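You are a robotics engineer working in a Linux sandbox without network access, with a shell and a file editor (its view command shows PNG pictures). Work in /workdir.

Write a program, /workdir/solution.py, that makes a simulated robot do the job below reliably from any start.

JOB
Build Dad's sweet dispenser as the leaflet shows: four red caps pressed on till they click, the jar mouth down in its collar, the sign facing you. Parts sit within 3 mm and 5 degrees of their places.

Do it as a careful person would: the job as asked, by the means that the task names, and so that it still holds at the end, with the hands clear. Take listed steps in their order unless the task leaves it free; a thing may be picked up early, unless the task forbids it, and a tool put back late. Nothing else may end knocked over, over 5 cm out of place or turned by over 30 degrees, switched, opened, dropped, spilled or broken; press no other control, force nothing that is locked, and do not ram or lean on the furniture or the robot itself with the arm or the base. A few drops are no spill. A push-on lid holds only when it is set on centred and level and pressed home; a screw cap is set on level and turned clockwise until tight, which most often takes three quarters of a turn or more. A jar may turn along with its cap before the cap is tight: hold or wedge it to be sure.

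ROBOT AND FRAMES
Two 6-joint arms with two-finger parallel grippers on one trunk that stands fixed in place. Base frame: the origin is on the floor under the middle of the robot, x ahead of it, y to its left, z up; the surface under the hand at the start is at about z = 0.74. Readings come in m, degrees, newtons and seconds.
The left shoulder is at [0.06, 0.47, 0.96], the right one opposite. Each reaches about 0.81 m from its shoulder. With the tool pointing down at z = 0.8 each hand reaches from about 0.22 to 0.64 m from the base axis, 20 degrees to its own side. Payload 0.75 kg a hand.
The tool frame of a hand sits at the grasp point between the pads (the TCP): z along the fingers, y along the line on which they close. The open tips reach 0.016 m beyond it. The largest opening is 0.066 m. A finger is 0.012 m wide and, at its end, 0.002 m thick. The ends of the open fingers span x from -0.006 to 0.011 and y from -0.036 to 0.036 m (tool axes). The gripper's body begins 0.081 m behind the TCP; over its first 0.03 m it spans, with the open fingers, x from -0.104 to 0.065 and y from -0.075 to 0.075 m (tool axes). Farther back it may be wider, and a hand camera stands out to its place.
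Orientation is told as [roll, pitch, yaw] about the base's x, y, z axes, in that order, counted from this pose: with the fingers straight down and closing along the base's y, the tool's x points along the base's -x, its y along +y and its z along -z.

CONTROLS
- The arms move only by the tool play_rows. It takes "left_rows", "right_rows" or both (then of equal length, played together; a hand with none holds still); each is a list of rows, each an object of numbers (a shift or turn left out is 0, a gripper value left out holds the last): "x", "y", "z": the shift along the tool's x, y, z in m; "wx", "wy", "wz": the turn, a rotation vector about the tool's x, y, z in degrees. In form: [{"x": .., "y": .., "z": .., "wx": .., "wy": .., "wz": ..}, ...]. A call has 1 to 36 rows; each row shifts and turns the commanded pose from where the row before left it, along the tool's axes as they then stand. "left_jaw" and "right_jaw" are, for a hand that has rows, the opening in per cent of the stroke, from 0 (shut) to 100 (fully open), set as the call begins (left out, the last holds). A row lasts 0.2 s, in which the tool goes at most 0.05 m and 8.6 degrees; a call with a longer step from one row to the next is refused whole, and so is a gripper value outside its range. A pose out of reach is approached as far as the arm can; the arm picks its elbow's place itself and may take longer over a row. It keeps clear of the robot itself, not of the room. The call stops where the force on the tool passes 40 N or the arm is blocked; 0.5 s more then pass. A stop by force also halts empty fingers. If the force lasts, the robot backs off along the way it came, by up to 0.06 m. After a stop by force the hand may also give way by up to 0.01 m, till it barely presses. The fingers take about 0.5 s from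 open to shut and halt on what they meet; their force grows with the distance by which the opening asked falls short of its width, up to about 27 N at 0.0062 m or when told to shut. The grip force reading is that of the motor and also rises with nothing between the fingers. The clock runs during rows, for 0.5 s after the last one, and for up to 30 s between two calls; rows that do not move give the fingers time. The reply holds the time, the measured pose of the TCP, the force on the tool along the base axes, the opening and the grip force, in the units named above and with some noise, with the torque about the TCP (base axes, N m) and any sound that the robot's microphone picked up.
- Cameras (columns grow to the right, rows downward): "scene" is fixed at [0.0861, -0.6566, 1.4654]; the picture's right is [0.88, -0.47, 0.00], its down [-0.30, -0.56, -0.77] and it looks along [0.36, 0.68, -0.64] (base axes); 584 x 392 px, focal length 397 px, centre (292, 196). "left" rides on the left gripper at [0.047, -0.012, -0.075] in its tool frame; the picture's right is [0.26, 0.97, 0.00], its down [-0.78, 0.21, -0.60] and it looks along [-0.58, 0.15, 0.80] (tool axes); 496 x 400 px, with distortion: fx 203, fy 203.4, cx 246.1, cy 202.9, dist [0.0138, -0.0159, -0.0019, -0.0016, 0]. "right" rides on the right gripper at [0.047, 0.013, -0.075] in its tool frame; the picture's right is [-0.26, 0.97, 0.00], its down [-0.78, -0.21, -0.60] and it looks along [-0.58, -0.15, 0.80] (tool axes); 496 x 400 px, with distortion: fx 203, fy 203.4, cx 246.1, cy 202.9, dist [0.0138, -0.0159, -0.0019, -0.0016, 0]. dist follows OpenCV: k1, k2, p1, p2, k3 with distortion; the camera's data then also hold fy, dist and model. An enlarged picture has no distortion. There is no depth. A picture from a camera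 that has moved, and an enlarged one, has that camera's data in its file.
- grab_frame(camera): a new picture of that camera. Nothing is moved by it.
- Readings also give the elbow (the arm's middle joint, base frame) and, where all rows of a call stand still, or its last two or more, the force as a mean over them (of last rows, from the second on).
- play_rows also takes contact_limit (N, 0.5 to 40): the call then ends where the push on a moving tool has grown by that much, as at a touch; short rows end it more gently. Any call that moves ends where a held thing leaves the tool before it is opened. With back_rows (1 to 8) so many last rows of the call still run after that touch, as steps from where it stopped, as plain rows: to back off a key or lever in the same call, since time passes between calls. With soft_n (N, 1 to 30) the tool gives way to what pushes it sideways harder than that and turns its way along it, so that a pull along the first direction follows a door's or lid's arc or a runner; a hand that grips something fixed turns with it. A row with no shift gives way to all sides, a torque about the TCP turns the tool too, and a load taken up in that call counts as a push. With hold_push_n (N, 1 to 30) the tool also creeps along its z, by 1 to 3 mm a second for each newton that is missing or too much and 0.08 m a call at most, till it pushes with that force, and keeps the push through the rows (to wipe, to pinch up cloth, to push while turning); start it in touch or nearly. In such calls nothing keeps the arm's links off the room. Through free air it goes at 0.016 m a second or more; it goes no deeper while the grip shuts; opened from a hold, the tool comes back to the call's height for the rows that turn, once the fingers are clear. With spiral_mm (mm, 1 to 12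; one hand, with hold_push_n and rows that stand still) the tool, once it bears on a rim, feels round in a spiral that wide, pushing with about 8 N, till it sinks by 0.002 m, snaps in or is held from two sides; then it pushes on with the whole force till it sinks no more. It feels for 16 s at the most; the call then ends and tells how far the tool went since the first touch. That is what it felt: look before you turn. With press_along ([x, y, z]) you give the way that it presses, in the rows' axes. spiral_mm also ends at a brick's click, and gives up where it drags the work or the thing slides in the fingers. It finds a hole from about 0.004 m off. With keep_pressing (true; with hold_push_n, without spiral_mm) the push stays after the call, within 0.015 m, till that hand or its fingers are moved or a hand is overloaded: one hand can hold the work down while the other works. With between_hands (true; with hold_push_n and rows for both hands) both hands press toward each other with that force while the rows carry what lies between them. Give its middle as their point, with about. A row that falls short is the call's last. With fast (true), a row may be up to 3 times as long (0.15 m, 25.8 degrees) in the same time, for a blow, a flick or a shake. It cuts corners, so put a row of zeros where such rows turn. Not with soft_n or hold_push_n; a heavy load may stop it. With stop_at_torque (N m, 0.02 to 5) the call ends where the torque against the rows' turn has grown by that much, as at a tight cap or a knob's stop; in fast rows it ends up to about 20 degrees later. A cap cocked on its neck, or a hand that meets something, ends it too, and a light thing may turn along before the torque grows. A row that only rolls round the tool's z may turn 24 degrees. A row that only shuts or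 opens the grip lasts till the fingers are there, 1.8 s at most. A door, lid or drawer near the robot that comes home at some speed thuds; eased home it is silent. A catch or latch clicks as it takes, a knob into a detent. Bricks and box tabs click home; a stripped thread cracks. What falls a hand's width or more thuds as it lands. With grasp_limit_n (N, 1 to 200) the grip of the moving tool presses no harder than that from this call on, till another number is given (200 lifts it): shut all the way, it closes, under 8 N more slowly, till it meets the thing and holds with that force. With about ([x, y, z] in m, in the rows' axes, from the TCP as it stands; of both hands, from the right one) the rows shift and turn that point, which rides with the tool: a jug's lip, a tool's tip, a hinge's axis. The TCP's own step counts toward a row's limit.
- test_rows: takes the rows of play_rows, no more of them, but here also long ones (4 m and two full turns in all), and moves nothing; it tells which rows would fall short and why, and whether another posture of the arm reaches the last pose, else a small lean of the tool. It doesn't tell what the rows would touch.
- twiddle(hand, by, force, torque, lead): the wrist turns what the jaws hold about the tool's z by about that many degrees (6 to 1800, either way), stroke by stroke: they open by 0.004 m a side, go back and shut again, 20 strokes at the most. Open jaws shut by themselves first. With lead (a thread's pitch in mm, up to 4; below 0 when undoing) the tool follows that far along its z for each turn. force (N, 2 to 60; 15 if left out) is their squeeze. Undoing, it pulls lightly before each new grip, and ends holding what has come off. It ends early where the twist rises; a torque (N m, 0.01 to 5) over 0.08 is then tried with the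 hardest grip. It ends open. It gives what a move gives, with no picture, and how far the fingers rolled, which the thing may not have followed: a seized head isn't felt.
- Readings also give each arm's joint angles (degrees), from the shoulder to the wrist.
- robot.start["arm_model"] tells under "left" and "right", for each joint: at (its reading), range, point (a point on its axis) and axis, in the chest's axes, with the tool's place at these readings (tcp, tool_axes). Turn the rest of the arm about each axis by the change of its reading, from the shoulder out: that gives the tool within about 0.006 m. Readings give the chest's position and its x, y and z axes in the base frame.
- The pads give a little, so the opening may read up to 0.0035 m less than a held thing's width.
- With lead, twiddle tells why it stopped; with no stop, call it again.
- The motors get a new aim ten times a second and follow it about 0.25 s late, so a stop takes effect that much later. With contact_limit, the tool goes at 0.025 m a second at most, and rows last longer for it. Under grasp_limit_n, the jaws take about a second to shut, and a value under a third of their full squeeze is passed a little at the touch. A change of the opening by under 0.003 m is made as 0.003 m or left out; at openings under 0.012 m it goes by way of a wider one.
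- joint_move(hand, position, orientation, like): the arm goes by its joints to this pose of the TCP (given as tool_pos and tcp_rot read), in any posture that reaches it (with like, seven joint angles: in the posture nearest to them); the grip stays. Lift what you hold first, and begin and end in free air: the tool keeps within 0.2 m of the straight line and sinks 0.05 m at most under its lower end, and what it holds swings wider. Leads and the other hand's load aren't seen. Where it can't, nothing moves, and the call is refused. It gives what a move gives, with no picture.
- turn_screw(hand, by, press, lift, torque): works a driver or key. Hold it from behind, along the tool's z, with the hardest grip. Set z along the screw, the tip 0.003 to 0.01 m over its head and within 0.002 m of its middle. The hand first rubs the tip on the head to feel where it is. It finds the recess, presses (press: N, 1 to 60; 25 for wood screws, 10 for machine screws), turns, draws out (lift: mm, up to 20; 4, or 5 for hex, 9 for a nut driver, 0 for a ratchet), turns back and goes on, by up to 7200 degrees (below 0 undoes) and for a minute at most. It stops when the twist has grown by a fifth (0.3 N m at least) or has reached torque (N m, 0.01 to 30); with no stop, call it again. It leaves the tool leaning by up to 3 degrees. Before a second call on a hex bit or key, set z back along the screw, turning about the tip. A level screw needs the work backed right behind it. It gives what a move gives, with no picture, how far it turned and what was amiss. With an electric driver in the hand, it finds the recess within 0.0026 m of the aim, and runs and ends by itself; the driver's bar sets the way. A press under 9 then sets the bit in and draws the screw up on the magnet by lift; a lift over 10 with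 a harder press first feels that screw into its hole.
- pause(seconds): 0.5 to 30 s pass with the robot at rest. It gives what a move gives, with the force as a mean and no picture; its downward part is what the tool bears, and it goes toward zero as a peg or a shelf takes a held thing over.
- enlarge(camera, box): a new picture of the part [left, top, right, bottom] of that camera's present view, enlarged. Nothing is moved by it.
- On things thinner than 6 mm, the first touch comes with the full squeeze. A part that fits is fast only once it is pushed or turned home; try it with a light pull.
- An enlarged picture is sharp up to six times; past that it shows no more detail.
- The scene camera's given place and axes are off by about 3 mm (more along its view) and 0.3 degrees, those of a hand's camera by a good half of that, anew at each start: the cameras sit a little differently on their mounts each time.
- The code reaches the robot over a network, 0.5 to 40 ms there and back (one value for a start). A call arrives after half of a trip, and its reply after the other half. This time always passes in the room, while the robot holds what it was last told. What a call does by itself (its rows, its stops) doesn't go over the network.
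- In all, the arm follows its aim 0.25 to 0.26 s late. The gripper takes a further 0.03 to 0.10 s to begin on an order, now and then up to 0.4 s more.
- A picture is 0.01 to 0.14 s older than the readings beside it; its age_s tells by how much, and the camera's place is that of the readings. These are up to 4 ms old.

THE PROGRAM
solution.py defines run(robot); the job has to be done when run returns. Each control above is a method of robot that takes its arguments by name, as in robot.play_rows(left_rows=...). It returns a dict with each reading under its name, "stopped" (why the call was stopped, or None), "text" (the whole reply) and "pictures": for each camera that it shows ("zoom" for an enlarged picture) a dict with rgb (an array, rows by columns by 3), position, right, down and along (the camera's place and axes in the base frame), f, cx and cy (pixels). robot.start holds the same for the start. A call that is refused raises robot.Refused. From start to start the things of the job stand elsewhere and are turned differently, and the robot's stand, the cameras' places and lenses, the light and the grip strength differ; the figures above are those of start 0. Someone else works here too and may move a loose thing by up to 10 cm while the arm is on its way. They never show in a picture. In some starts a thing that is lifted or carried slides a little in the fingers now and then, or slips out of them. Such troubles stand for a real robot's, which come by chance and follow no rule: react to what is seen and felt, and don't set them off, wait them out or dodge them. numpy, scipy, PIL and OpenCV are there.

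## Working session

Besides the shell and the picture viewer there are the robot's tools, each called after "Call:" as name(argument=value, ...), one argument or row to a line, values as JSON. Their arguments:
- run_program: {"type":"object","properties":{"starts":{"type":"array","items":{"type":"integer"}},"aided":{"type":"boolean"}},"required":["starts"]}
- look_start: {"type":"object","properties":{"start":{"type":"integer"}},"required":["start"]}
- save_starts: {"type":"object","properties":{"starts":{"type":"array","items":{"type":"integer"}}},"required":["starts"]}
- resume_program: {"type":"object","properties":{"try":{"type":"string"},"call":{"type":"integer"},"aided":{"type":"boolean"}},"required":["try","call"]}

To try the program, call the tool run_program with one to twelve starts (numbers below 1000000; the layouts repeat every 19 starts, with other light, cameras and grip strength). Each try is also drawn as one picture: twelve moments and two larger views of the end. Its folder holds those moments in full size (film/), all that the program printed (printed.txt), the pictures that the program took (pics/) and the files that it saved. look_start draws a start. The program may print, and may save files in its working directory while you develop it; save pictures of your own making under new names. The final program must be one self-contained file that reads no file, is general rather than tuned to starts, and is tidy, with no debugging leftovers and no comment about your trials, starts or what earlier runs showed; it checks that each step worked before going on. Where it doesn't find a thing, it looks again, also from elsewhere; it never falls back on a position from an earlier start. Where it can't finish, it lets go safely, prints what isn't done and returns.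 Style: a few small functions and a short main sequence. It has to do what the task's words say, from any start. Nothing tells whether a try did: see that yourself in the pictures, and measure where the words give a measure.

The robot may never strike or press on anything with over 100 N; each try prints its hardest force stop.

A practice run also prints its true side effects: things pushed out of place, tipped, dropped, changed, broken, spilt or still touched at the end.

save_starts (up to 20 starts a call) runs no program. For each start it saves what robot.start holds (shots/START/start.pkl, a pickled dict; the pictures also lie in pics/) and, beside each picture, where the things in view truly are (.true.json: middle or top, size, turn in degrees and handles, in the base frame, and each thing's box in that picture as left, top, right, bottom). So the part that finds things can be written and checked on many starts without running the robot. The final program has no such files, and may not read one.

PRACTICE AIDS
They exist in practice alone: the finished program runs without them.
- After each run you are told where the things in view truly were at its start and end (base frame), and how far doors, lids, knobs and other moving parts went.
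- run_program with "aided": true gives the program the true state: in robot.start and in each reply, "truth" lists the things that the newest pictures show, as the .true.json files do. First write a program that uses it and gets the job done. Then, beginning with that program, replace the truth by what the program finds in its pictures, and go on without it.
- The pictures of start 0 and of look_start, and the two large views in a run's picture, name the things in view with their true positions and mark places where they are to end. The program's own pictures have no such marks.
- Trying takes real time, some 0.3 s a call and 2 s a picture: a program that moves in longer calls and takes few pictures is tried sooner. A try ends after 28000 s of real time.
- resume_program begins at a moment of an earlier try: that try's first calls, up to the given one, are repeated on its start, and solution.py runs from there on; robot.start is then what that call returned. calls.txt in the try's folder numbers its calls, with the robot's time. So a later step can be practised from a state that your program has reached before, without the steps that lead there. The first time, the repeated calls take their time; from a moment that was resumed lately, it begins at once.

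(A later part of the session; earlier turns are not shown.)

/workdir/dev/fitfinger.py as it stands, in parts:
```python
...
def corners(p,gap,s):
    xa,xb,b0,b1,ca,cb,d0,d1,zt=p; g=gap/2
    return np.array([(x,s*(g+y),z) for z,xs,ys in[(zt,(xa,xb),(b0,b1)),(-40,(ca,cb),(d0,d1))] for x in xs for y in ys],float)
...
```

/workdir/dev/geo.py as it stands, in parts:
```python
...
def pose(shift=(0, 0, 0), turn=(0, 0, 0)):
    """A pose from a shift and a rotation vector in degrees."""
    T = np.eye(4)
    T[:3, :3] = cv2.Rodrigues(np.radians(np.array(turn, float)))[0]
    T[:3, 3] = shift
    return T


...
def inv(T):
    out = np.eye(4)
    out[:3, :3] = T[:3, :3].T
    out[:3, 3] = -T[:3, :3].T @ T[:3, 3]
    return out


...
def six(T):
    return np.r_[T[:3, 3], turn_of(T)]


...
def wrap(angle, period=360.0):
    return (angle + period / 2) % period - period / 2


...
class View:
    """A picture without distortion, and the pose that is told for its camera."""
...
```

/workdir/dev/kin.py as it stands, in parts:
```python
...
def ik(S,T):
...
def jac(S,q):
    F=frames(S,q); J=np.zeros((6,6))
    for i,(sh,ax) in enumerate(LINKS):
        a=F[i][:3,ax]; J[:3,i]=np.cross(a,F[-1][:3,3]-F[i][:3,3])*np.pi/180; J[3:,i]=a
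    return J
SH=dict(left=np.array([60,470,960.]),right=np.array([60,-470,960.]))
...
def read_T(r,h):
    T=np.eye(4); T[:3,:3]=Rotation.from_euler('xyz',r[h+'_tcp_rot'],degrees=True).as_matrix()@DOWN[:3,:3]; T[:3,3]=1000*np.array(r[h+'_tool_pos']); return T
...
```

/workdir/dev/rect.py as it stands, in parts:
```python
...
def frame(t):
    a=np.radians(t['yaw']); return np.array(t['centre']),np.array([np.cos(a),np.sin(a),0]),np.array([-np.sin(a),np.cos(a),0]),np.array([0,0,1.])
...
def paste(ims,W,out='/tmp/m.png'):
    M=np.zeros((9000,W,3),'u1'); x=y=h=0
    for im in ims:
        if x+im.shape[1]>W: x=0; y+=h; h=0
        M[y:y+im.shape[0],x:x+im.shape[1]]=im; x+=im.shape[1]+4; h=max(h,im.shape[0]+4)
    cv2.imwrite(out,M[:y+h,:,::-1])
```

```bash
cd /workdir; ls runs; python3 - <<'E'
import pickle,sys,glob,json,numpy as np
sys.path.insert(0,'dev')
from kin import *
np.set_printoptions(precision=2,suppress=True,linewidth=200)
for fn in sorted(glob.glob('runs/0*/log.pkl')):
    L=pickle.load(open(fn,'rb')); cmd={h:read_T(L[0][2],h) for h in SH}; D={h:[] for h in SH}
    for n,k,r in L[1:]:
        if n!='play_rows': continue
        for h in SH:
            for w in k.get(h+'_rows',[]): cmd[h]=cmd[h]@pose([1000*w.get(a,0) for a in 'xyz'],[w.get('w'+a,0) for a in 'xyz'])
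            if h+'_rows' not in k: continue
            q=ik(SH[h],read_T(r,h)); qa=ik(SH[h],cmd[h])
            if q is None or qa is None: continue
            J=jac(SH[h],q); J[:3]*=180/np.pi/1000
            D[h].append(np.r_[wrap(qa-q),J.T@np.r_[r[h+'_contact_force'],r[h+'_wrist_torque']]])
    for h in SH:
        d=np.array(D[h])
        if len(d)<20: continue
        print(fn,h,len(d))
        out=[]
        for i in range(6):
            x,y=np.diff(d[:,i]),np.diff(d[:,6+i]); k=(x@y)/(x@x); out.append((k,np.std(y-k*x)/1.41,d[:,i].mean(),d[:,i].std(),d[:,6+i].mean(),d[:,6+i].std()))
        print(np.array(out).T)
for s in range(19):
    T={}
    for c in('scene','left','right'):
        for t in json.load(open(f'shots/{s}/pics/000_{c}.true.json'))['things']: T[t['name']]=t
    f=T.get('fittings tray'); b=T['oak dispenser base']
    print(s,f and (round(f['centre'][0]*1000-475),round(f['centre'][1]*1000+270)),b['centre'][:2],b['yaw'],end=' | ')
E
python3 - <<'E'
import pickle
L=pickle.load(open('/workdir/runs/012_start1/log.pkl','rb')) if __import__('os').path.exists('/workdir/runs/012_start1/log.pkl') else pickle.load(open(sorted(__import__('glob').glob('/workdir/runs/012_*/log.pkl'))[0],'rb'))
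r=[x for x in L if x[0]=='play_rows'][0][2]; print(r.keys()); print(r['text'])
E
```

```text
002_start1
003_start11
004_start11
004_start12
005_start1
006_start1
006_start10
006_start13
006_start15
006_start3
007_start7
008_start7
009_start7
010_start7
011_start7
012_start12
012_start16
013_start7
runs/005_start1/log.pkl left 45
[[-0.75  1.62 -2.44 -0.48 -0.81 -0.1 ]
 [ 0.22  0.67  1.18  0.09  0.85  0.03]
 [-0.09 -0.46  0.43  0.27 -0.4  -0.17]
 [ 0.21  0.43  0.47  0.03  0.26  0.19]
 [ 0.04  0.48  0.99  0.05  0.7   0.01]
 [ 0.27  1.3   2.65  0.12  1.91  0.09]]
runs/007_start7/log.pkl left 24
[[-1.09  1.09 -4.53 -0.1   0.7  -0.16]
 [ 0.55  0.67  1.99  0.16  2.9   0.07]
 [ 0.02  0.05 -0.34 -0.13  0.13  0.1 ]
 [ 0.34  0.67  0.64  0.43  0.39  0.58]
 [-0.19  0.77  0.64  0.03  0.4  -0.  ]
 [ 0.59  0.93  3.21  0.19  2.37  0.1 ]]
runs/007_start7/log.pkl right 29
[[-0.47  0.54 -4.39 -0.48  0.02 -0.17]
 [ 0.51  0.67  1.71  0.22  2.1   0.04]
 [-0.04 -0.01 -0.15  0.14  0.17 -0.05]
 [ 0.27  0.55  0.58  0.41  0.31  0.54]
 [ 0.12  0.11 -0.23  0.05 -0.02  0.  ]
 [ 0.48  0.74  2.72  0.26  1.7   0.09]]
0 None [0.556, 0.034] -95.0 | 1 (0, 0) [0.553, 0.0] -90.0 | 2 None [0.479, -0.019] -100.0 | 3 None [0.537, -0.095] -92.0 | 4 None [0.437, -0.026] -87.0 | 5 (0, -150) [0.511, -0.135] -77.0 | 6 (-50, 50) [0.484, 0.076] -87.0 | 7 (-100, -100) [0.426, -0.079] -95.0 | 8 (-50, 50) [0.47, 0.083] -90.0 | 9 None [0.462, -0.076] 156.0 | 10 None [0.604, -0.049] -93.0 | 11 None [0.458, -0.021] 79.0 | 12 (-56, -7) [0.514, 0.015] -94.0 | 13 (0, 0) [0.519, 0.018] -76.0 | 14 None [0.414, -0.008] -171.0 | 15 None [0.516, 0.011] 15.0 | 16 None [0.492, 0.011] -92.0 | 17 (-4, -99) [0.557, -0.095] -92.0 | 18 (0, -50) [0.544, -0.026] 77.0 | dict_keys(['stopped', 'text', 'time', 'left_tool_pos', 'left_tcp_rot', 'left_contact_force',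 'left_wrist_torque', 'left_finger_gap', 'left_grasp_force', 'left_joint angles', 'left_elbow', 'right_tool_pos', 'right_tcp_rot', 'right_contact_force', 'right_wrist_torque', 'right_finger_gap', 'right_grasp_force', 'right_joint angles', 'right_elbow', "left joints allow a turn about the tool's z of", 'chest position', 'chest axes', 'pictures'])
time: 1.4
left_tool_pos: [0.3326, 0.2674, 0.9425]
left_tcp_rot: [-0.5, 19.3, 0.0]
left_contact_force: [0.6, -0.5, 3.0]
left_wrist_torque: [0.09, 0.06, 0.05]
left_finger_gap: 0.066
left_grasp_force: 0.1
left_joint angles: [30.6, 10.9, 0.0, 101.1, 10.2, 84.6, 28.3]
left_elbow: [0.1589, 0.411, 1.243]
right_tool_pos: [0.3288, -0.1285, 1.0393]
right_tcp_rot: [-0.8, 0.6, 0.3]
right_contact_force: [3.2, 5.0, 1.4]
right_wrist_torque: [-0.04, 0.07, 0.0]
right_finger_gap: 0.066
right_grasp_force: 0.0
right_joint angles: [51.8, 15.6, 0.0, 73.2, 0.0, 92.2, 51.5]
right_elbow: [0.1461, -0.361, 1.2331]
left joints allow a turn about the tool's z of: [200.0, -140.0]
chest position: [0.0002, 0.0001, 0.9599]
chest axes: [[1.0, 0.0, 0.0], [0.0, 1.0, 0.0], [0.0, 0.0, 1.0]]
```

```bash
cd /workdir
sed -n 1,40p dev/fitdims.py; cat start0/pics/000_left.json | tr -d ' \n' | cut -c1-900; echo; python3 - <<'E'
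import pickle,sys,numpy as np
sys.path.insert(0,'/workdir/dev')
from kin import *
np.set_printoptions(precision=2,suppress=True,linewidth=200)
for s in (0,1,2,3,4,5):
    r=pickle.load(open(f'/workdir/shots/{s}/start.pkl','rb'))
    print([ (six(inv(read_T(r,h))@View(r['pictures'][h]).told), r['pictures'][h]['f']) for h in SH])
print(r['pictures']['left'].keys())
E
```

```text
import sys,pickle,glob; sys.path.insert(0,'/workdir/dev')
from geo import *
import models0 as M
from rect import paste
NAMES=dict(base='oak',board='side board',chute='chute',plate='collared',drum='drum',dish='dish',cap='cap',panel='dispenser panel',sign='sign',jar='jar')
def true_pose(kind,t):
    c=np.array(t['centre'])*1000; z=t['foot_top_z'][0]*1000
    T=flat(c[0],c[1],z,t['yaw'])
    if kind=='base': T[2,3]=768.3
    if kind=='drum': T[2,3]=c[2]; T=T@pose((-7.5,0,0))
    return T
def shift_search(v,sh,C,reach):
    ids=sh.outline(inv(C)[:3,3]); P=apply(C,sh.points[ids]); px=v.project(P); n,_=v.normals(P,sh.along[ids]@C[:3,:3].T)
    t=cv2.GaussianBlur(v.tone,(0,0),1.2); gx=cv2.Sobel(t,-1,1,0)/8; gy=cv2.Sobel(t,-1,0,1)/8
    s=np.arange(-reach,reach+1); S=np.stack(np.meshgrid(s,s),-1).reshape(-1,2)
    q=np.round(px[None]+S[:,None]).astype(int); q=np.clip(q,0,v.size-1)
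    r=norm(gx[q[...,1],q[...,0]]*n[:,0,None]+gy[q[...,1],q[...,0]]*n[:,1,None])
    b=S[np.argmax((np.minimum(r,6)*sh.length[ids]).sum(1))]
    return pose(np.r_[b*C[2,3]/v.f,0])@C
def meas(v,sh,C,reach,sig,mask=None):
    ids=sh.outline(inv(C)[:3,3])
    if mask is not None: ids=ids[mask(sh.points[ids])]
    P=apply(C,sh.points[ids]); px=v.project(P); ok=v.inside(px); ids,P,px=ids[ok],P[ok],px[ok]
    n,sc=v.normals(P,sh.along[ids]@C[:3,:3].T)
    off,st=v.edges_near(px,n,reach)
    q=st/(st+4)*np.exp(-off**2/(2*sig**2))*(st>1.5); k=q.argmax(1); i=np.arange(len(k))
    w=q[i,k]*np.minimum(sh.length[ids]*sc,8)/8; r=off[i,k]
    G=np.c_[n*v.f/P[:,2:],-(n*P[:,:2]).sum(1)*v.f/P[:,2]**2]@C[:3,:3]
    J=np.c_[G,np.cross(sh.points[ids],G)*np.pi/180]
    return ids,px,n,r,w,G,J
def draw(v,px,w,s=1):
    im=cv2.resize(np.clip(v.rgb*1.3,0,255).astype('u1'),None,fx=s,fy=s,interpolation=cv2.INTER_CUBIC)
    for p,a in zip(px,w): cv2.circle(im,tuple(np.round((p+0.5)*s*16-8).astype(int)),10,(0,255,0) if a>0.05 else (255,0,0),-1,cv2.LINE_AA,4)
    return im
def bundle(kind,views,fixed,par=None,mask=None,prior=np.array([15,15,15,.5,.5,1]),iters=9,sp=1.5):
    par=dict(par or M.PAR[kind]); f=getattr(M,kind); keys=[k for k in par if k not in fixed]; p0=dict(par)
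    sh=f(**par); C0=[C for v,C in views]; Cs=list(C0)
    for it in range(iters):
        sh=f(**par); dP=[]
        for k in keys:
{"position":[0.2752,0.1365,1.1185],"right":[-0.2509,0.9679,0.0182],"down":[0.7847,0.1923,0.5893],"along":[0.5668,0.1621,-0.8077],"f":203.0,"cx":246.1,"cy":202.9,"fy":203.4,"dist":[0.0138,-0.0159,-0.0019,-0.0016,0],"model":"radial","age_s":0.035}

[(array([ 46.49, -12.89, -74.57, -31.14, -24.05,  72.51]), 203.0), (array([ 47.01,  13.03, -75.25, -25.57, -33.4 , 100.94]), 203.0)]
[(array([ 48.26, -13.1 , -74.43, -31.19, -23.98,  72.54]), 203.0), (array([ 47.  ,  12.25, -75.08, -25.65, -33.42, 100.86]), 203.0)]
[(array([ 46.8 , -12.08, -74.95, -31.25, -24.1 ,  72.45]), 203.0), (array([ 47.06,  12.71, -75.38, -25.77, -33.48, 100.83]), 203.0)]
[(array([ 47.66, -12.89, -74.89, -31.14, -23.93,  72.51]), 203.0), (array([ 47.01,  12.49, -74.9 , -25.55, -33.28, 100.79]), 203.0)]
[(array([ 47.47, -12.66, -74.96, -31.16, -24.1 ,  72.45]), 203.0), (array([ 46.98,  12.43, -75.18, -25.8 , -33.44, 100.81]), 203.0)]
[(array([ 47.64, -12.69, -74.61, -31.09, -23.97,  72.46]), 203.0), (array([ 46.89,  12.06, -75.05, -25.66, -33.33, 100.84]), 203.0)]
dict_keys(['position', 'right', 'down', 'along', 'f', 'cx', 'cy', 'fy', 'dist', 'model', 'age_s', 'rgb'])
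```

```bash
mkdir -p /workdir/src && cd /workdir/src && cat > p1_geo.py <<'E'
"""Builds the sweet dispenser of the leaflet with two arms and their hand cameras.

Lengths are in mm and angles in degrees; a pose is a 4 x 4 matrix. Every part has an edge model
that is found and tracked in the pictures. The oak base also serves to calibrate the arms.
"""
import itertools

import cv2
import numpy as np
from scipy.optimize import least_squares
from scipy.spatial import ConvexHull
from scipy.spatial.transform import Rotation

# ------------------------------------------------------------------------------------ poses


def pose(shift=(0, 0, 0), turn=(0, 0, 0)):
    """A pose from a shift and a rotation vector."""
    T = np.eye(4)
    T[:3, :3] = cv2.Rodrigues(np.radians(np.array(turn, float)))[0]
    T[:3, 3] = shift
    return T


def flat(x, y, z, yaw=0.0):
    return pose((x, y, z), (0, 0, yaw))


def inv(T):
    out = np.eye(4)
    out[:3, :3] = T[:3, :3].T
    out[:3, 3] = -T[:3, :3].T @ T[:3, 3]
    return out


def apply(T, points):
    return np.asarray(points, float) @ T[:3, :3].T + T[:3, 3]


def six(T):
    """The shift and the rotation vector of a pose."""
    return np.r_[T[:3, 3], Rotation.from_matrix(T[:3, :3]).as_rotvec(degrees=True)]


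def from_six(values):
    return pose(values[:3], values[3:])


def raised(T, height):
    return pose((0, 0, height)) @ T


def between(A, B, share):
    return A @ from_six(share * six(inv(A) @ B))


def yaw_of(T):
    return np.degrees(np.arctan2(T[1, 0] - T[0, 1], T[0, 0] + T[1, 1]))


def angle(a, b):
    return np.degrees(np.arccos(np.clip(unit(a) @ unit(b), -1, 1)))


def wrap(degrees, period=360.0):
    return (degrees + period / 2) % period - period / 2


def norm(v):
    return np.linalg.norm(v, axis=-1)


def unit(v):
    return np.asarray(v, float) / (norm(v) + 1e-12)


def span(reach, step):
    """Even steps from -reach to reach."""
    count = int(round(reach / step))
    return np.arange(-count, count + 1) * step


X, Y, Z = np.eye(3)

# ------------------------------------------------------------------------------------ shapes


def box(x, y, z):
    """Corners of a box; each side is a (low, high) pair or a half width."""
    return np.array(list(itertools.product(*[(-s, s) if np.isscalar(s) else s for s in (x, y, z)])), float)


def lathe(profile, at=(0, 0, 0), axis=2, sides=32):
    """Corners of a turned solid with a profile of (radius, height) pairs."""
    a = np.arange(sides) * 2 * np.pi / sides
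    rings = [np.c_[r * np.cos(a), r * np.sin(a), np.full(sides, h)] for r, h in profile]
    return np.roll(np.vstack(rings), axis - 2, axis=1) + at


def rod(radius, low, high, at=(0, 0, 0), axis=2, sides=32):
    return lathe([(radius, low), (radius, high)], at, axis, sides)


def rounded(half_x, half_y, radius, z):
    """A ring of corners: a rectangle with round corners at height z."""
    a = np.radians((np.arange(4)[:, None] * 90 + np.linspace(0, 90, 6)).ravel())
    sx, sy = np.repeat([1, -1, -1, 1], 6), np.repeat([1, 1, -1, -1], 6)
    return np.c_[sx * (half_x - radius) + radius * np.cos(a), sy * (half_y - radius) + radius * np.sin(a), np.full(24, z)]


class Solid:
    """A convex solid: its face planes, and its edges with the normals beside them."""

    def __init__(self, corners):
        hull = ConvexHull(corners)
        self.corners, self.planes = corners, np.unique(hull.equations.round(5), axis=0)
        edges = {}
        for face, (ids, others) in enumerate(zip(hull.simplices, hull.neighbors)):
            for k, other in enumerate(others):
                n1, n2 = hull.equations[face, :3], hull.equations[other, :3]
                if n1 @ n2 < 0.9999:
                    edges[tuple(sorted(np.delete(ids, k)))] = (n1, n2)
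        self.edges = [(corners[i], corners[j], *edges[i, j]) for i, j in sorted(edges)]

    def distance(self, points):
        """Signed distance, nearly; below 0 inside."""
        return (self.planes[:, :3] @ points.T + self.planes[:, 3:]).max(0)

    def crossing(self, eye, rays, grow):
        """Where rays enter and leave the solid, as parts of their length."""
        slope = self.planes[:, :3] @ rays.T
        slope[np.abs(slope) < 1e-9] = 1e-9
        t = (grow - self.planes[:, :3] @ eye - self.planes[:, 3])[:, None] / slope
        return np.where(slope < 0, t, -np.inf).max(0), np.where(slope > 0, t, np.inf).min(0)


class Shape:
    """Convex solids with convex cuts, and points along all edges that a camera may see."""

    def __init__(self, adds, cuts=(), step=2.53):
        self.adds, self.cuts = [Solid(c) for c in adds], [Solid(c) for c in cuts]
        self.corners = np.vstack(adds)
        self.middle = (self.corners.min(0) + self.corners.max(0)) / 2
        self.radius = norm(self.corners - self.middle).max()
        rows = []
        for solid in self.adds + self.cuts:
            for a, b, n1, n2 in solid.edges:
                smooth, length = n1 @ n2 > 0.88, norm(b - a)
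                count = 0 if smooth and solid in self.cuts else int(length / step) + 1
                rows += [np.r_[a + (k + 0.5) / count * (b - a), (b - a) / length, n1, n2, smooth, length / count]
                         for k in range(count)]
        rows = np.array(rows)
        across = np.cross(rows[:, 3:6], rows[:, 6:9])
        filled = sum(self.holds(rows[:, :3] + 0.15 * (np.cos(a) * rows[:, 6:9] + np.sin(a) * across)).astype(int)
                     for a in (np.arange(16) + 0.5) * np.pi / 8)
        rows = rows[(filled > 0) & (filled < 16) & ((filled != 8) | (rows[:, 12] > 0))]
        self.points, self.along, self.n1, self.n2 = rows[:, 0:3], rows[:, 3:6], rows[:, 6:9], rows[:, 9:12]
        self.smooth, self.length = rows[:, 12] > 0, rows[:, 13]

    def holds(self, points):
        inside = np.any([s.distance(points) < 0 for s in self.adds], axis=0)
        for cut in self.cuts:
            inside &= cut.distance(points) > 0
        return inside

    def distance(self, points):
        """Signed distance, nearly, with the cuts taken as filled."""
        return np.min([s.distance(points) for s in self.adds], axis=0)

    def hides(self, eye, points, grow=-0.1):
        """Which of the points lie behind this shape as seen from the eye (all in its frame)."""
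        rays = points - eye
        cuts = [c.crossing(eye, rays, 0.1) for c in self.cuts]
        hidden = np.zeros(len(points), bool)
        for solid in self.adds:
            enter, leave = solid.crossing(eye, rays, grow)
            enter, leave = np.maximum(enter, 0), np.minimum(leave, 0.999)
            for t in [enter] + [out for _, out in cuts]:
                solid_here = (t >= enter) & (t < leave)
                for a, b in cuts:
                    solid_here &= (t < a) | (t >= b)
                hidden |= solid_here
        return hidden

    def outline(self, eye, most=10000):
        """Indices of the edge points that show from the eye, thinned out evenly."""
        rays = self.points - eye
        rim = (rays * self.n1).sum(1) * (rays * self.n2).sum(1) < 0
        ids = np.flatnonzero(~self.smooth | rim)
        ids = ids[::len(ids) // most + 1]
        return ids[~self.hides(eye, self.points[ids])]


class Node:
    """Something that has a pose, in the room or riding on a parent."""

    def __init__(self, local=None, parent=None):
        self.local, self.parent = local, parent

    @property
    def pose(self):
        return self.local if self.parent is None else self.parent.pose @ self.local

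    def put(self, T, parent=None):
        self.local, self.parent = T if parent is None else inv(parent.pose) @ T, parent

    def chain(self):
        return [self] + ([] if self.parent is None else self.parent.chain())
E
cat > p3_arm.py <<'E'

# ------------------------------------------------------------------------------------ arms

LINKS = [((0, 0, 0), Z), ((0, 0, 0), Y), ((60, 0, 300), Y), ((0, 0, 0), Z), ((0, 0, 300), Y), ((0, 0, 0), Z)]
UPPER_ARM, FOREARM, HAND = np.hypot(60, 300), 300.0, 199.7
JOINT_LOW, JOINT_HIGH = np.array([-150, -60, 20, -150, 15, -170]), np.array([150, 80, 160, 150, 121, 170])
DOWN = pose(turn=(0, 180, 0))
FULL_GAP = 66.0
TIP = np.array([3.0, 0, 16])


def frames(joints):
    """Poses of the six joints and of the tool, from the shoulder."""
    T, out = np.eye(4), []
    for (shift, axis), turn in zip(LINKS, joints):
        T = T @ pose(shift, axis * turn)
        out.append(T)
    return out + [T @ pose((0, 0, HAND))]


def joints_for(T):
    """Joint angles for a tool pose given from the shoulder; out of reach the arm comes out straight."""
    wrist = T[:3, 3] - HAND * T[:3, 2]
    d = np.clip(norm(wrist), 50, UPPER_ARM + FOREARM - 1e-6)
    waist, crook = np.degrees(np.arctan2(wrist[1], wrist[0])), np.degrees(np.arctan2(60, 300))
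    upper = angle(wrist, Z) - np.degrees(np.arccos((UPPER_ARM**2 + d**2 - FOREARM**2) / (2 * UPPER_ARM * d)))
    bend = np.degrees(np.arccos((d**2 - UPPER_ARM**2 - FOREARM**2) / (2 * UPPER_ARM * FOREARM)))
    R = (pose(turn=Z * waist) @ pose(turn=Y * (upper + bend)))[:3, :3].T @ T[:3, :3]
    hand = np.degrees([np.arctan2(R[1, 2], R[0, 2]), np.arccos(np.clip(R[2, 2], -1, 1)), np.arctan2(R[2, 1], -R[2, 0])])
    return np.r_[waist, upper - crook, bend + crook, hand]


def joint_room(joints):
    """How far the joints are from the nearest limit; the elbow's limit is the stretched arm."""
    return min((joints - JOINT_LOW).min(), (JOINT_HIGH - joints).min())


def finger_corners(side):
    """One finger with its pad at y = 0."""
    rings = [box((-1.5, 8.4), (0, 1.5), (16, 16)), box((-22, 21), (5.5, 22.5), (-40, -40)),
             box(27, (6, 27), (-57, -50)), box(18, (6, 27), (-75, -75))]
    return np.vstack(rings) * [1, side, 1]


FINGERS = {side: Shape([finger_corners(side)], step=6) for side in (-1, 1)}
PALM = Shape([box(28, 75, (-102, -76)), box((28, 66), 30, (-102, -70)), box((-125, -28), 24, (-142, -95)),
              box(36, 45, (-215, -102))], step=14)
LOWER_ARM = Shape([box(36, 40, (0, 325))], step=25)


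def camera_pose(picture):
    T = np.eye(4)
    T[:3, :3] = Rotation.from_matrix(np.c_[picture["right"], picture["down"], picture["along"]]).as_matrix()
    T[:3, 3] = 1000 * np.asarray(picture["position"])
    return T


def row_between(A, B):
    step = six(inv(A) @ B) * [1e-3, 1e-3, 1e-3, 1, 1, 1]
    return dict(zip(("x", "y", "z", "wx", "wy", "wz"), step.tolist()))


class Arm(Node):
    """One arm. Its pose is where the tool truly is: the readings, put right by the errors found so far.

    The errors are offsets of the joints, of the camera's mount and of the shoulder, six values each.
    """

    ERROR_SPREAD = np.array([1.5, 1.5, 1.5, 5, 5, 5, 2, 2, 2, 0.2, 0.2, 0.2, 6, 6, 6, 0.3, 0.3, 0.3])

    def __init__(self, robot, name):
        super().__init__()
        self.robot, self.name, self.side = robot, name, 1 if name == "left" else -1
        self.shoulder = pose((60, 470 * self.side, 960))
        self.errors, self.trim, self.load = np.zeros(18), np.zeros(6), None
        self.read(robot.start)
        self.aim, self.goal = self.told, self.joints
        self.lens = robot.start["pictures"][name]
        self.mount = inv(self.told) @ camera_pose(self.lens)

    def read(self, reply):
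        T = pose(1000 * np.array(reply[self.name + "_tool_pos"]))
        T[:3, :3] = Rotation.from_euler("xyz", reply[self.name + "_tcp_rot"], degrees=True).as_matrix()
        self.reply, self.gap = reply, 1000 * reply[self.name + "_finger_gap"]
        self.set_told(T @ DOWN)

    def set_told(self, told):
        self.told, self.told_joints = told, joints_for(inv(self.shoulder) @ told)
        self.joints = self.told_joints + self.errors[:6]
        self.root = self.shoulder @ from_six(self.errors[12:])
        self.local = self.tool_at(self.joints)

    @property
    def eye(self):
        """The camera's pose in the tool's frame."""
        return from_six(self.errors[6:12]) @ self.mount

    def camera_for(self, told_joints, errors):
        tool = self.shoulder @ from_six(errors[12:]) @ frames(told_joints + errors[:6])[-1]
        return tool @ from_six(errors[6:12]) @ self.mount

    def tool_at(self, joints):
        return self.root @ frames(joints)[-1]

    def solve(self, T):
        return joints_for(inv(self.root) @ T)

    def room(self, T):
        return joint_room(self.solve(T) - self.errors[:6])

    def fingers(self, T, gap):
        return [(FINGERS[side], T @ pose((0, side * gap / 2, 0))) for side in (-1, 1)]

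    def body(self, joints, gap):
        """Shapes and poses of the fingers, the palm and the forearm."""
        links = frames(joints)
        T = self.root @ links[-1]
        return self.fingers(T, gap) + [(PALM, T), (LOWER_ARM, self.root @ links[3])]

    def aim_for(self, joints):
        return self.shoulder @ frames(joints - self.errors[:6] + self.trim)[-1]

    def play(self, aims, **options):
        """Send the arm through these commanded poses, one a row; False if it was stopped."""
        for first in range(0, len(aims), 36):
            chunk = aims[first:first + 36]
            rows = [row_between(a, b) for a, b in zip([self.aim] + chunk, chunk)]
            self.read(self.robot.play_rows(**{self.name + "_rows": rows}, **options))
            self.aim = self.told if self.reply["stopped"] else chunk[-1]
            if self.reply["stopped"]:
                self.goal, self.trim = self.joints, np.zeros(6)
                return False
        return True

    def follow(self, path, pace=40.0, **options):
        """Go through a list of joint vectors, with rows of at most pace mm."""
        aims, start = [], joints_for(inv(self.shoulder) @ self.aim) + self.errors[:6] - self.trim
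        for a, b in zip([start] + path, path):
            count = 1
            while True:
                poses = [self.aim_for(a + (b - a) * k / count) for k in range(count + 1)]
                steps = np.array([six(inv(A) @ B) for A, B in zip(poses, poses[1:])])
                excess = max(norm(steps[:, :3]).max() / pace, norm(steps[:, 3:]).max() / min(8.2, pace / 2.5))
                if excess <= 1:
                    break
                count = int(count * excess) + 1
            aims += poses[1:]
        self.goal = path[-1]
        return self.play(aims, **options)

    def line(self, A, B):
        """Joint vectors along the straight way between two tool poses."""
        count = int(norm(A[:3, 3] - B[:3, 3]) / 15) + 1
        return [self.solve(between(A, B, (k + 1) / count)) for k in range(count)]

    def slide(self, T, pace=15.0, **options):
        """Go straight to a tool pose."""
        return self.follow(self.line(self.tool_at(self.goal), T), pace, **options)

    def take_up_lag(self, share=1.0):
        """Count what the joints have fallen short of their goal into all further commands."""
        self.trim = np.clip(self.trim + share * (self.goal - self.joints), -3, 3)

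    def settle(self, T, within=1.2, tries=4):
        """Go to a tool pose in free air and correct until the readings agree."""
        self.slide(T)
        for _ in range(tries):
            if norm(self.pose[:3, 3] - T[:3, 3]) < within:
                break
            self.take_up_lag()
            self.slide(T)

    def jaw(self, gap, **options):
        options[self.name + "_jaw"] = float(np.clip(100 * gap / FULL_GAP, 0, 100))
        self.play([self.aim] * 3, **options)

    def picture(self, points=None, margin=1.15):
        """An enlarged picture of the hand's camera that holds these points."""
        size, centre = np.array(self.lens["rgb"].shape[1::-1], float), np.array([self.lens["cx"], self.lens["cy"]])
        low, high = np.zeros(2), size
        if points is not None:
            P = apply(inv(self.pose @ self.eye), points)
            pixels = np.clip(self.lens["f"] * P[:, :2] / np.maximum(P[:, 2:], 10) + centre, 0, size)
            half = size / 2 * np.clip((margin * np.ptp(pixels, axis=0) / size).max(), 1 / 6, 1)
            middle = np.clip((pixels.min(0) + pixels.max(0)) / 2, half, size - half)
            low, high = middle - half, middle + half
        data = self.robot.enlarge(camera=self.name, box=np.r_[low, high].round(1).tolist())["pictures"]["zoom"]
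        self.set_told(camera_pose(data) @ inv(self.mount))
        return View(data, self)
E
cat > p4_see.py <<'E'

# ------------------------------------------------------------------------------------ pictures

HEADINGS = 12


class View(Node):
    """A picture without distortion from a hand's camera; its pose is the camera's."""

    def __init__(self, data, arm):
        super().__init__(arm.pose @ arm.eye)
        self.rgb, self.f, self.centre = data["rgb"], data["f"], np.array([data["cx"], data["cy"]]) - 0.5
        self.size, self.told_joints = np.array(self.rgb.shape[1::-1]), arm.told_joints
        self.fingers = [(shape, inv(self.pose) @ T) for shape, T in arm.fingers(arm.pose, arm.gap)]
        self.tone = cv2.GaussianBlur(np.sqrt(self.rgb.astype(np.float32)) * 16, (0, 0), 0.8)

    def project(self, points):
        """Pixels of points that are given in the camera's frame."""
        return self.f * points[..., :2] / np.maximum(points[..., 2:], 1.0) + self.centre

    def inside(self, pixels, margin=3):
        return ((pixels > margin) & (pixels < self.size - 1 - margin)).all(-1)

    def normals(self, points, along):
        """Unit normals of edges in the picture, and their pixels for each mm of length."""
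        tangent = self.project(points + 0.1 * along) - self.project(points - 0.1 * along)
        size = norm(tangent) + 1e-9
        return tangent[:, ::-1] * [1, -1] / size[:, None], size / 0.2

    def shows(self, points, blockers):
        """Which points of the camera's frame are hidden neither by a finger nor by one of these things."""
        seen = self.inside(self.project(points)) & (points[:, 2] > 10)
        covers = [(shape, T, 1.0) for shape, T in self.fingers]
        covers += [(t.shape, inv(self.pose) @ t.pose, -0.3) for t in blockers]
        for shape, T, grow in covers:
            middle = apply(T, shape.middle)
            near = seen & (norm(np.cross(points, middle)) < (shape.radius + 2) * norm(points))
            if near.any():
                seen[near] = ~shape.hides(inv(T)[:3, 3], apply(inv(T), points[near]), grow)
        return seen

    def edges_near(self, pixels, normals, reach):
        """Offsets and strengths of the colour steps across each pixel."""
        s = np.arange(-reach - 2, reach + 2.1, 1.0)
        profile = 0
        for t in (-2, -1, 0, 1, 2):
            at = ((pixels + t * normals[:, ::-1] * [1, -1])[:, None] + s[:, None] * normals[:, None]).astype(np.float32)
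            profile = profile + cv2.remap(self.tone, at[..., 0], at[..., 1], cv2.INTER_LINEAR, None, cv2.BORDER_REPLICATE)
        step = norm(profile[:, 2:] - profile[:, :-2]) / 10
        left, mid, right = step[:, :-2], step[:, 1:-1], step[:, 2:]
        offsets = s[2:-2] + np.clip(0.5 * (right - left) / np.maximum(2 * mid - left - right, 1e-6), -1, 1)
        return offsets, np.where((mid > left) & (mid >= right) & (mid > 1.5), mid, 0)

    def edge_maps(self, spread):
        """For each heading, how strong an edge of that heading lies within spread pixels."""
        gx, gy = cv2.Sobel(self.tone, -1, 1, 0) / 8, cv2.Sobel(self.tone, -1, 0, 1) / 8
        xx, yy, xy = [cv2.GaussianBlur(g.sum(2), (0, 0), 1.0) for g in (gx * gx, gy * gy, gx * gy)]
        power, heading = np.sqrt(np.hypot(xx - yy, 2 * xy)), np.arctan2(2 * xy, xx - yy) / 2
        power = np.maximum(power - 1, 0)
        disc = cv2.getStructuringElement(cv2.MORPH_ELLIPSE, (2 * int(spread) + 1,) * 2)
        maps = [cv2.dilate(power / (power + 3) * np.cos(heading - k * np.pi / HEADINGS) ** 16, disc) for k in range(HEADINGS)]
        return np.array([cv2.GaussianBlur(m, (0, 0), 0.3 + spread / 2) for m in maps])

    def finger_mask(self):
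        mask = np.zeros(self.rgb.shape[:2], np.uint8)
        for shape, T in self.fingers:
            points = apply(T, np.vstack([shape.points, shape.corners]))
            pixels = np.clip(self.project(points[points[:, 2] > 5]), -2e4, 2e4)
            cv2.fillConvexPoly(mask, cv2.convexHull(pixels.astype(np.int32)), 1)
        return mask > 0


class Edges:
    """The points on a thing's edges that a view shows."""

    def __init__(self, view, thing, others):
        self.view, self.thing = view, thing
        C = inv(view.pose) @ thing.pose
        ids = thing.shape.outline(inv(C)[:3, 3])
        blockers = [t for t in others if t is not thing and t.local is not None and not t.kind.clear]
        self.ids = ids[view.shows(apply(C, thing.shape.points[ids]), blockers)]

    def measure(self, blur):
        """Offsets to the nearest edges of the picture, their weights, and their gradients in the room."""
        view, shape = self.view, self.thing.shape
        C = inv(view.pose) @ self.thing.pose
        P = apply(C, shape.points[self.ids])
        normals, scale = view.normals(P, shape.along[self.ids] @ C[:3, :3].T)
        self.pixels = view.project(P)
        offsets, strength = view.edges_near(self.pixels, normals, int(2.2 * blur + 2))
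        merit = strength / (strength + 4) * np.exp(-offsets**2 / (2 * blur**2))
        best = (np.arange(len(P)), merit.argmax(1))
        self.share = np.minimum(shape.length[self.ids] * scale, 8) / 8
        self.merit = merit[best]
        gradient = np.c_[normals, -(normals * P[:, :2]).sum(1) / P[:, 2]] * view.f / P[:, 2:]
        return offsets[best], self.merit * self.share, gradient @ view.pose[:3, :3].T

    def agreement(self):
        """The part of the model's edges that the picture bears out."""
        if len(self.ids) < 5:
            return 0.0
        self.measure(1.2)
        return float((np.minimum(self.merit / 0.35, 1) * self.share).sum() / (self.share.sum() + 3))


def fit(views, things, loose, others=(), blurs=(5, 4, 3, 2, 1.5, 1.2, 1.2)):
    """Move the loose nodes (node: six spreads) until the things' edges lie on those of the views.

    Gives each thing's agreement with the view that bears it out best.
    """
    nodes, moved = list(loose), np.zeros(6 * len(loose))
    stiffness = np.concatenate([1 / np.square(loose[n]) for n in nodes])
    for stage, blur in enumerate(blurs):
        if stage % 3 == 0:
            edges = [Edges(v, t, list(others) or things) for v in views for t in things]
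        H, g = np.diag(stiffness), -stiffness * moved
        for e in (e for e in edges if len(e.ids) >= 5):
            offsets, weights, gradient = e.measure(blur)
            points, J = apply(e.thing.pose, e.thing.shape.points[e.ids]), np.zeros((len(offsets), len(g)))
            for k, node in enumerate(nodes):
                sign, T = (node in e.thing.chain()) - (node is e.view), node.pose
                if sign:
                    lever = np.radians(np.cross(points - T[:3, 3], gradient))
                    J[:, 6 * k:6 * k + 6] = sign * np.c_[gradient @ T[:3, :3], lever @ T[:3, :3]]
            weights = weights / max(1.0, blur / 1.5) ** 2
            H, g = H + J.T @ (J * weights[:, None]), g + J.T @ (weights * offsets)
        step = np.linalg.solve(H, g)
        moved += step
        for k, node in enumerate(nodes):
            node.local = node.local @ from_six(step[6 * k:6 * k + 6])
    return {t: max(e.agreement() for e in edges if e.thing is t) for t in things}


def rank_poses(view, thing, turns, shifts, spread, count):
    """The poses, each one of the turns moved by one of the shifts, that suit the picture best."""
    maps, hidden = view.edge_maps(spread), view.finger_mask()
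    colour = thing.kind.colour(view.rgb)
    shape, moves, found = thing.shape, (shifts @ view.pose[:3, :3]).astype(np.float32), []

    def mean_at(values, points, weights):
        pixels = view.project(points.astype(np.float32)[None] + moves[:, None]) + 0.5
        u, v = [np.clip(pixels[..., k], 0, view.size[k] - 1).astype(int) for k in (0, 1)]
        seen = (view.inside(pixels) & ~hidden[v, u]) * weights
        return (values(v, u) * seen).sum(1) / np.maximum(seen.sum(1), 0.6 * weights.sum())

    for T in turns:
        C = inv(view.pose) @ T
        ids = shape.outline(inv(C)[:3, 3], 160)
        P = apply(C, shape.points[ids])
        normals, scale = view.normals(P, shape.along[ids] @ C[:3, :3].T)
        heading = np.round(np.arctan2(normals[:, 1], normals[:, 0]) * HEADINGS / np.pi).astype(int) % HEADINGS
        score = mean_at(lambda v, u: maps[heading, v, u], P, shape.length[ids] * scale)
        patches = apply(C, thing.kind.patches)
        score *= 0.25 + 0.75 * mean_at(lambda v, u: colour[v, u], patches, np.ones(len(patches)))
        found += [(score[k], pose(shifts[k]) @ T) for k in np.argsort(-score)[:3]]
    return sorted(found, key=lambda f: -f[0])[:count]
E
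```

```text
(no output)
```

```bash
cd /workdir; python3 - <<'E'
import pickle,glob,json,numpy as np,cv2,sys
sys.path.insert(0,'dev')
from rect import paste
ims=[]
for s in range(19):
    r=pickle.load(open(f'shots/{s}/start.pkl','rb'))
    print(s,np.array(r['left_tool_pos']).round(2),np.array(r['right_tool_pos']).round(2),np.round(r['left_tcp_rot']),end='\n' if s%2 else '   ')
    if s in(0,3,5,9,10,14): ims+=[r['pictures'][h]['rgb'] for h in('left',)]
paste(ims,1500)
for s in range(19):
    for c in('scene','left','right'):
        for t in json.load(open(f'shots/{s}/pics/000_{c}.true.json'))['things']:
            if 'leaflet' in t['name'] and s in(1,2,3): print(s,t)
E
```

```text
0 [0.32 0.15 1.04] [ 0.27 -0.11  1.08] [ 1.  1. -0.]   1 [0.32 0.14 1.03] [ 0.33 -0.11  0.99] [ 1.  1. -0.]
2 [0.32 0.15 1.03] [ 0.33 -0.12  1.04] [ 1.  1. -0.]   3 [0.39 0.14 0.96] [ 0.26 -0.13  1.08] [ 1.  1. -0.]
4 [0.32 0.15 1.02] [ 0.32 -0.15  1.03] [ 1.  1. -0.]   5 [0.28 0.05 1.04] [ 0.35 -0.27  1.07] [ 1.  1. -0.]
6 [0.35 0.23 1.03] [ 0.34 -0.08  0.99] [ 1.  1. -0.]   7 [0.35 0.06 1.03] [ 0.38 -0.25  1.  ] [ 1.  1. -0.]
8 [0.43 0.29 1.02] [ 0.34 -0.1   1.  ] [0. 1. 0.]   9 [0.4  0.11 0.96] [ 0.37 -0.2   1.04] [ 1.  1. -0.]
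10 [0.32 0.14 1.02] [ 0.32 -0.15  1.02] [ 1.  1. -0.]   11 [0.34 0.11 0.99] [ 0.32 -0.14  1.05] [ 1.  1. -0.]
12 [0.32 0.16 1.06] [ 0.33 -0.13  1.04] [ 1.  1. -0.]   13 [0.33 0.12 1.04] [ 0.37 -0.19  1.01] [ 1.  1. -0.]
14 [0.38 0.16 0.96] [ 0.39 -0.15  0.96] [ 1.  1. -0.]   15 [0.36 0.22 1.05] [ 0.27 -0.1   1.07] [ 1.  1. -0.]
16 [0.37 0.2  1.03] [ 0.34 -0.1   1.  ] [ 1.  1. -0.]   17 [0.29 0.05 1.04] [ 0.44 -0.31  1.  ] [ 1.  1. -0.]
18 [0.28 0.08 1.07] [ 0.32 -0.16  1.08] [ 1.  1. -0.]   
```

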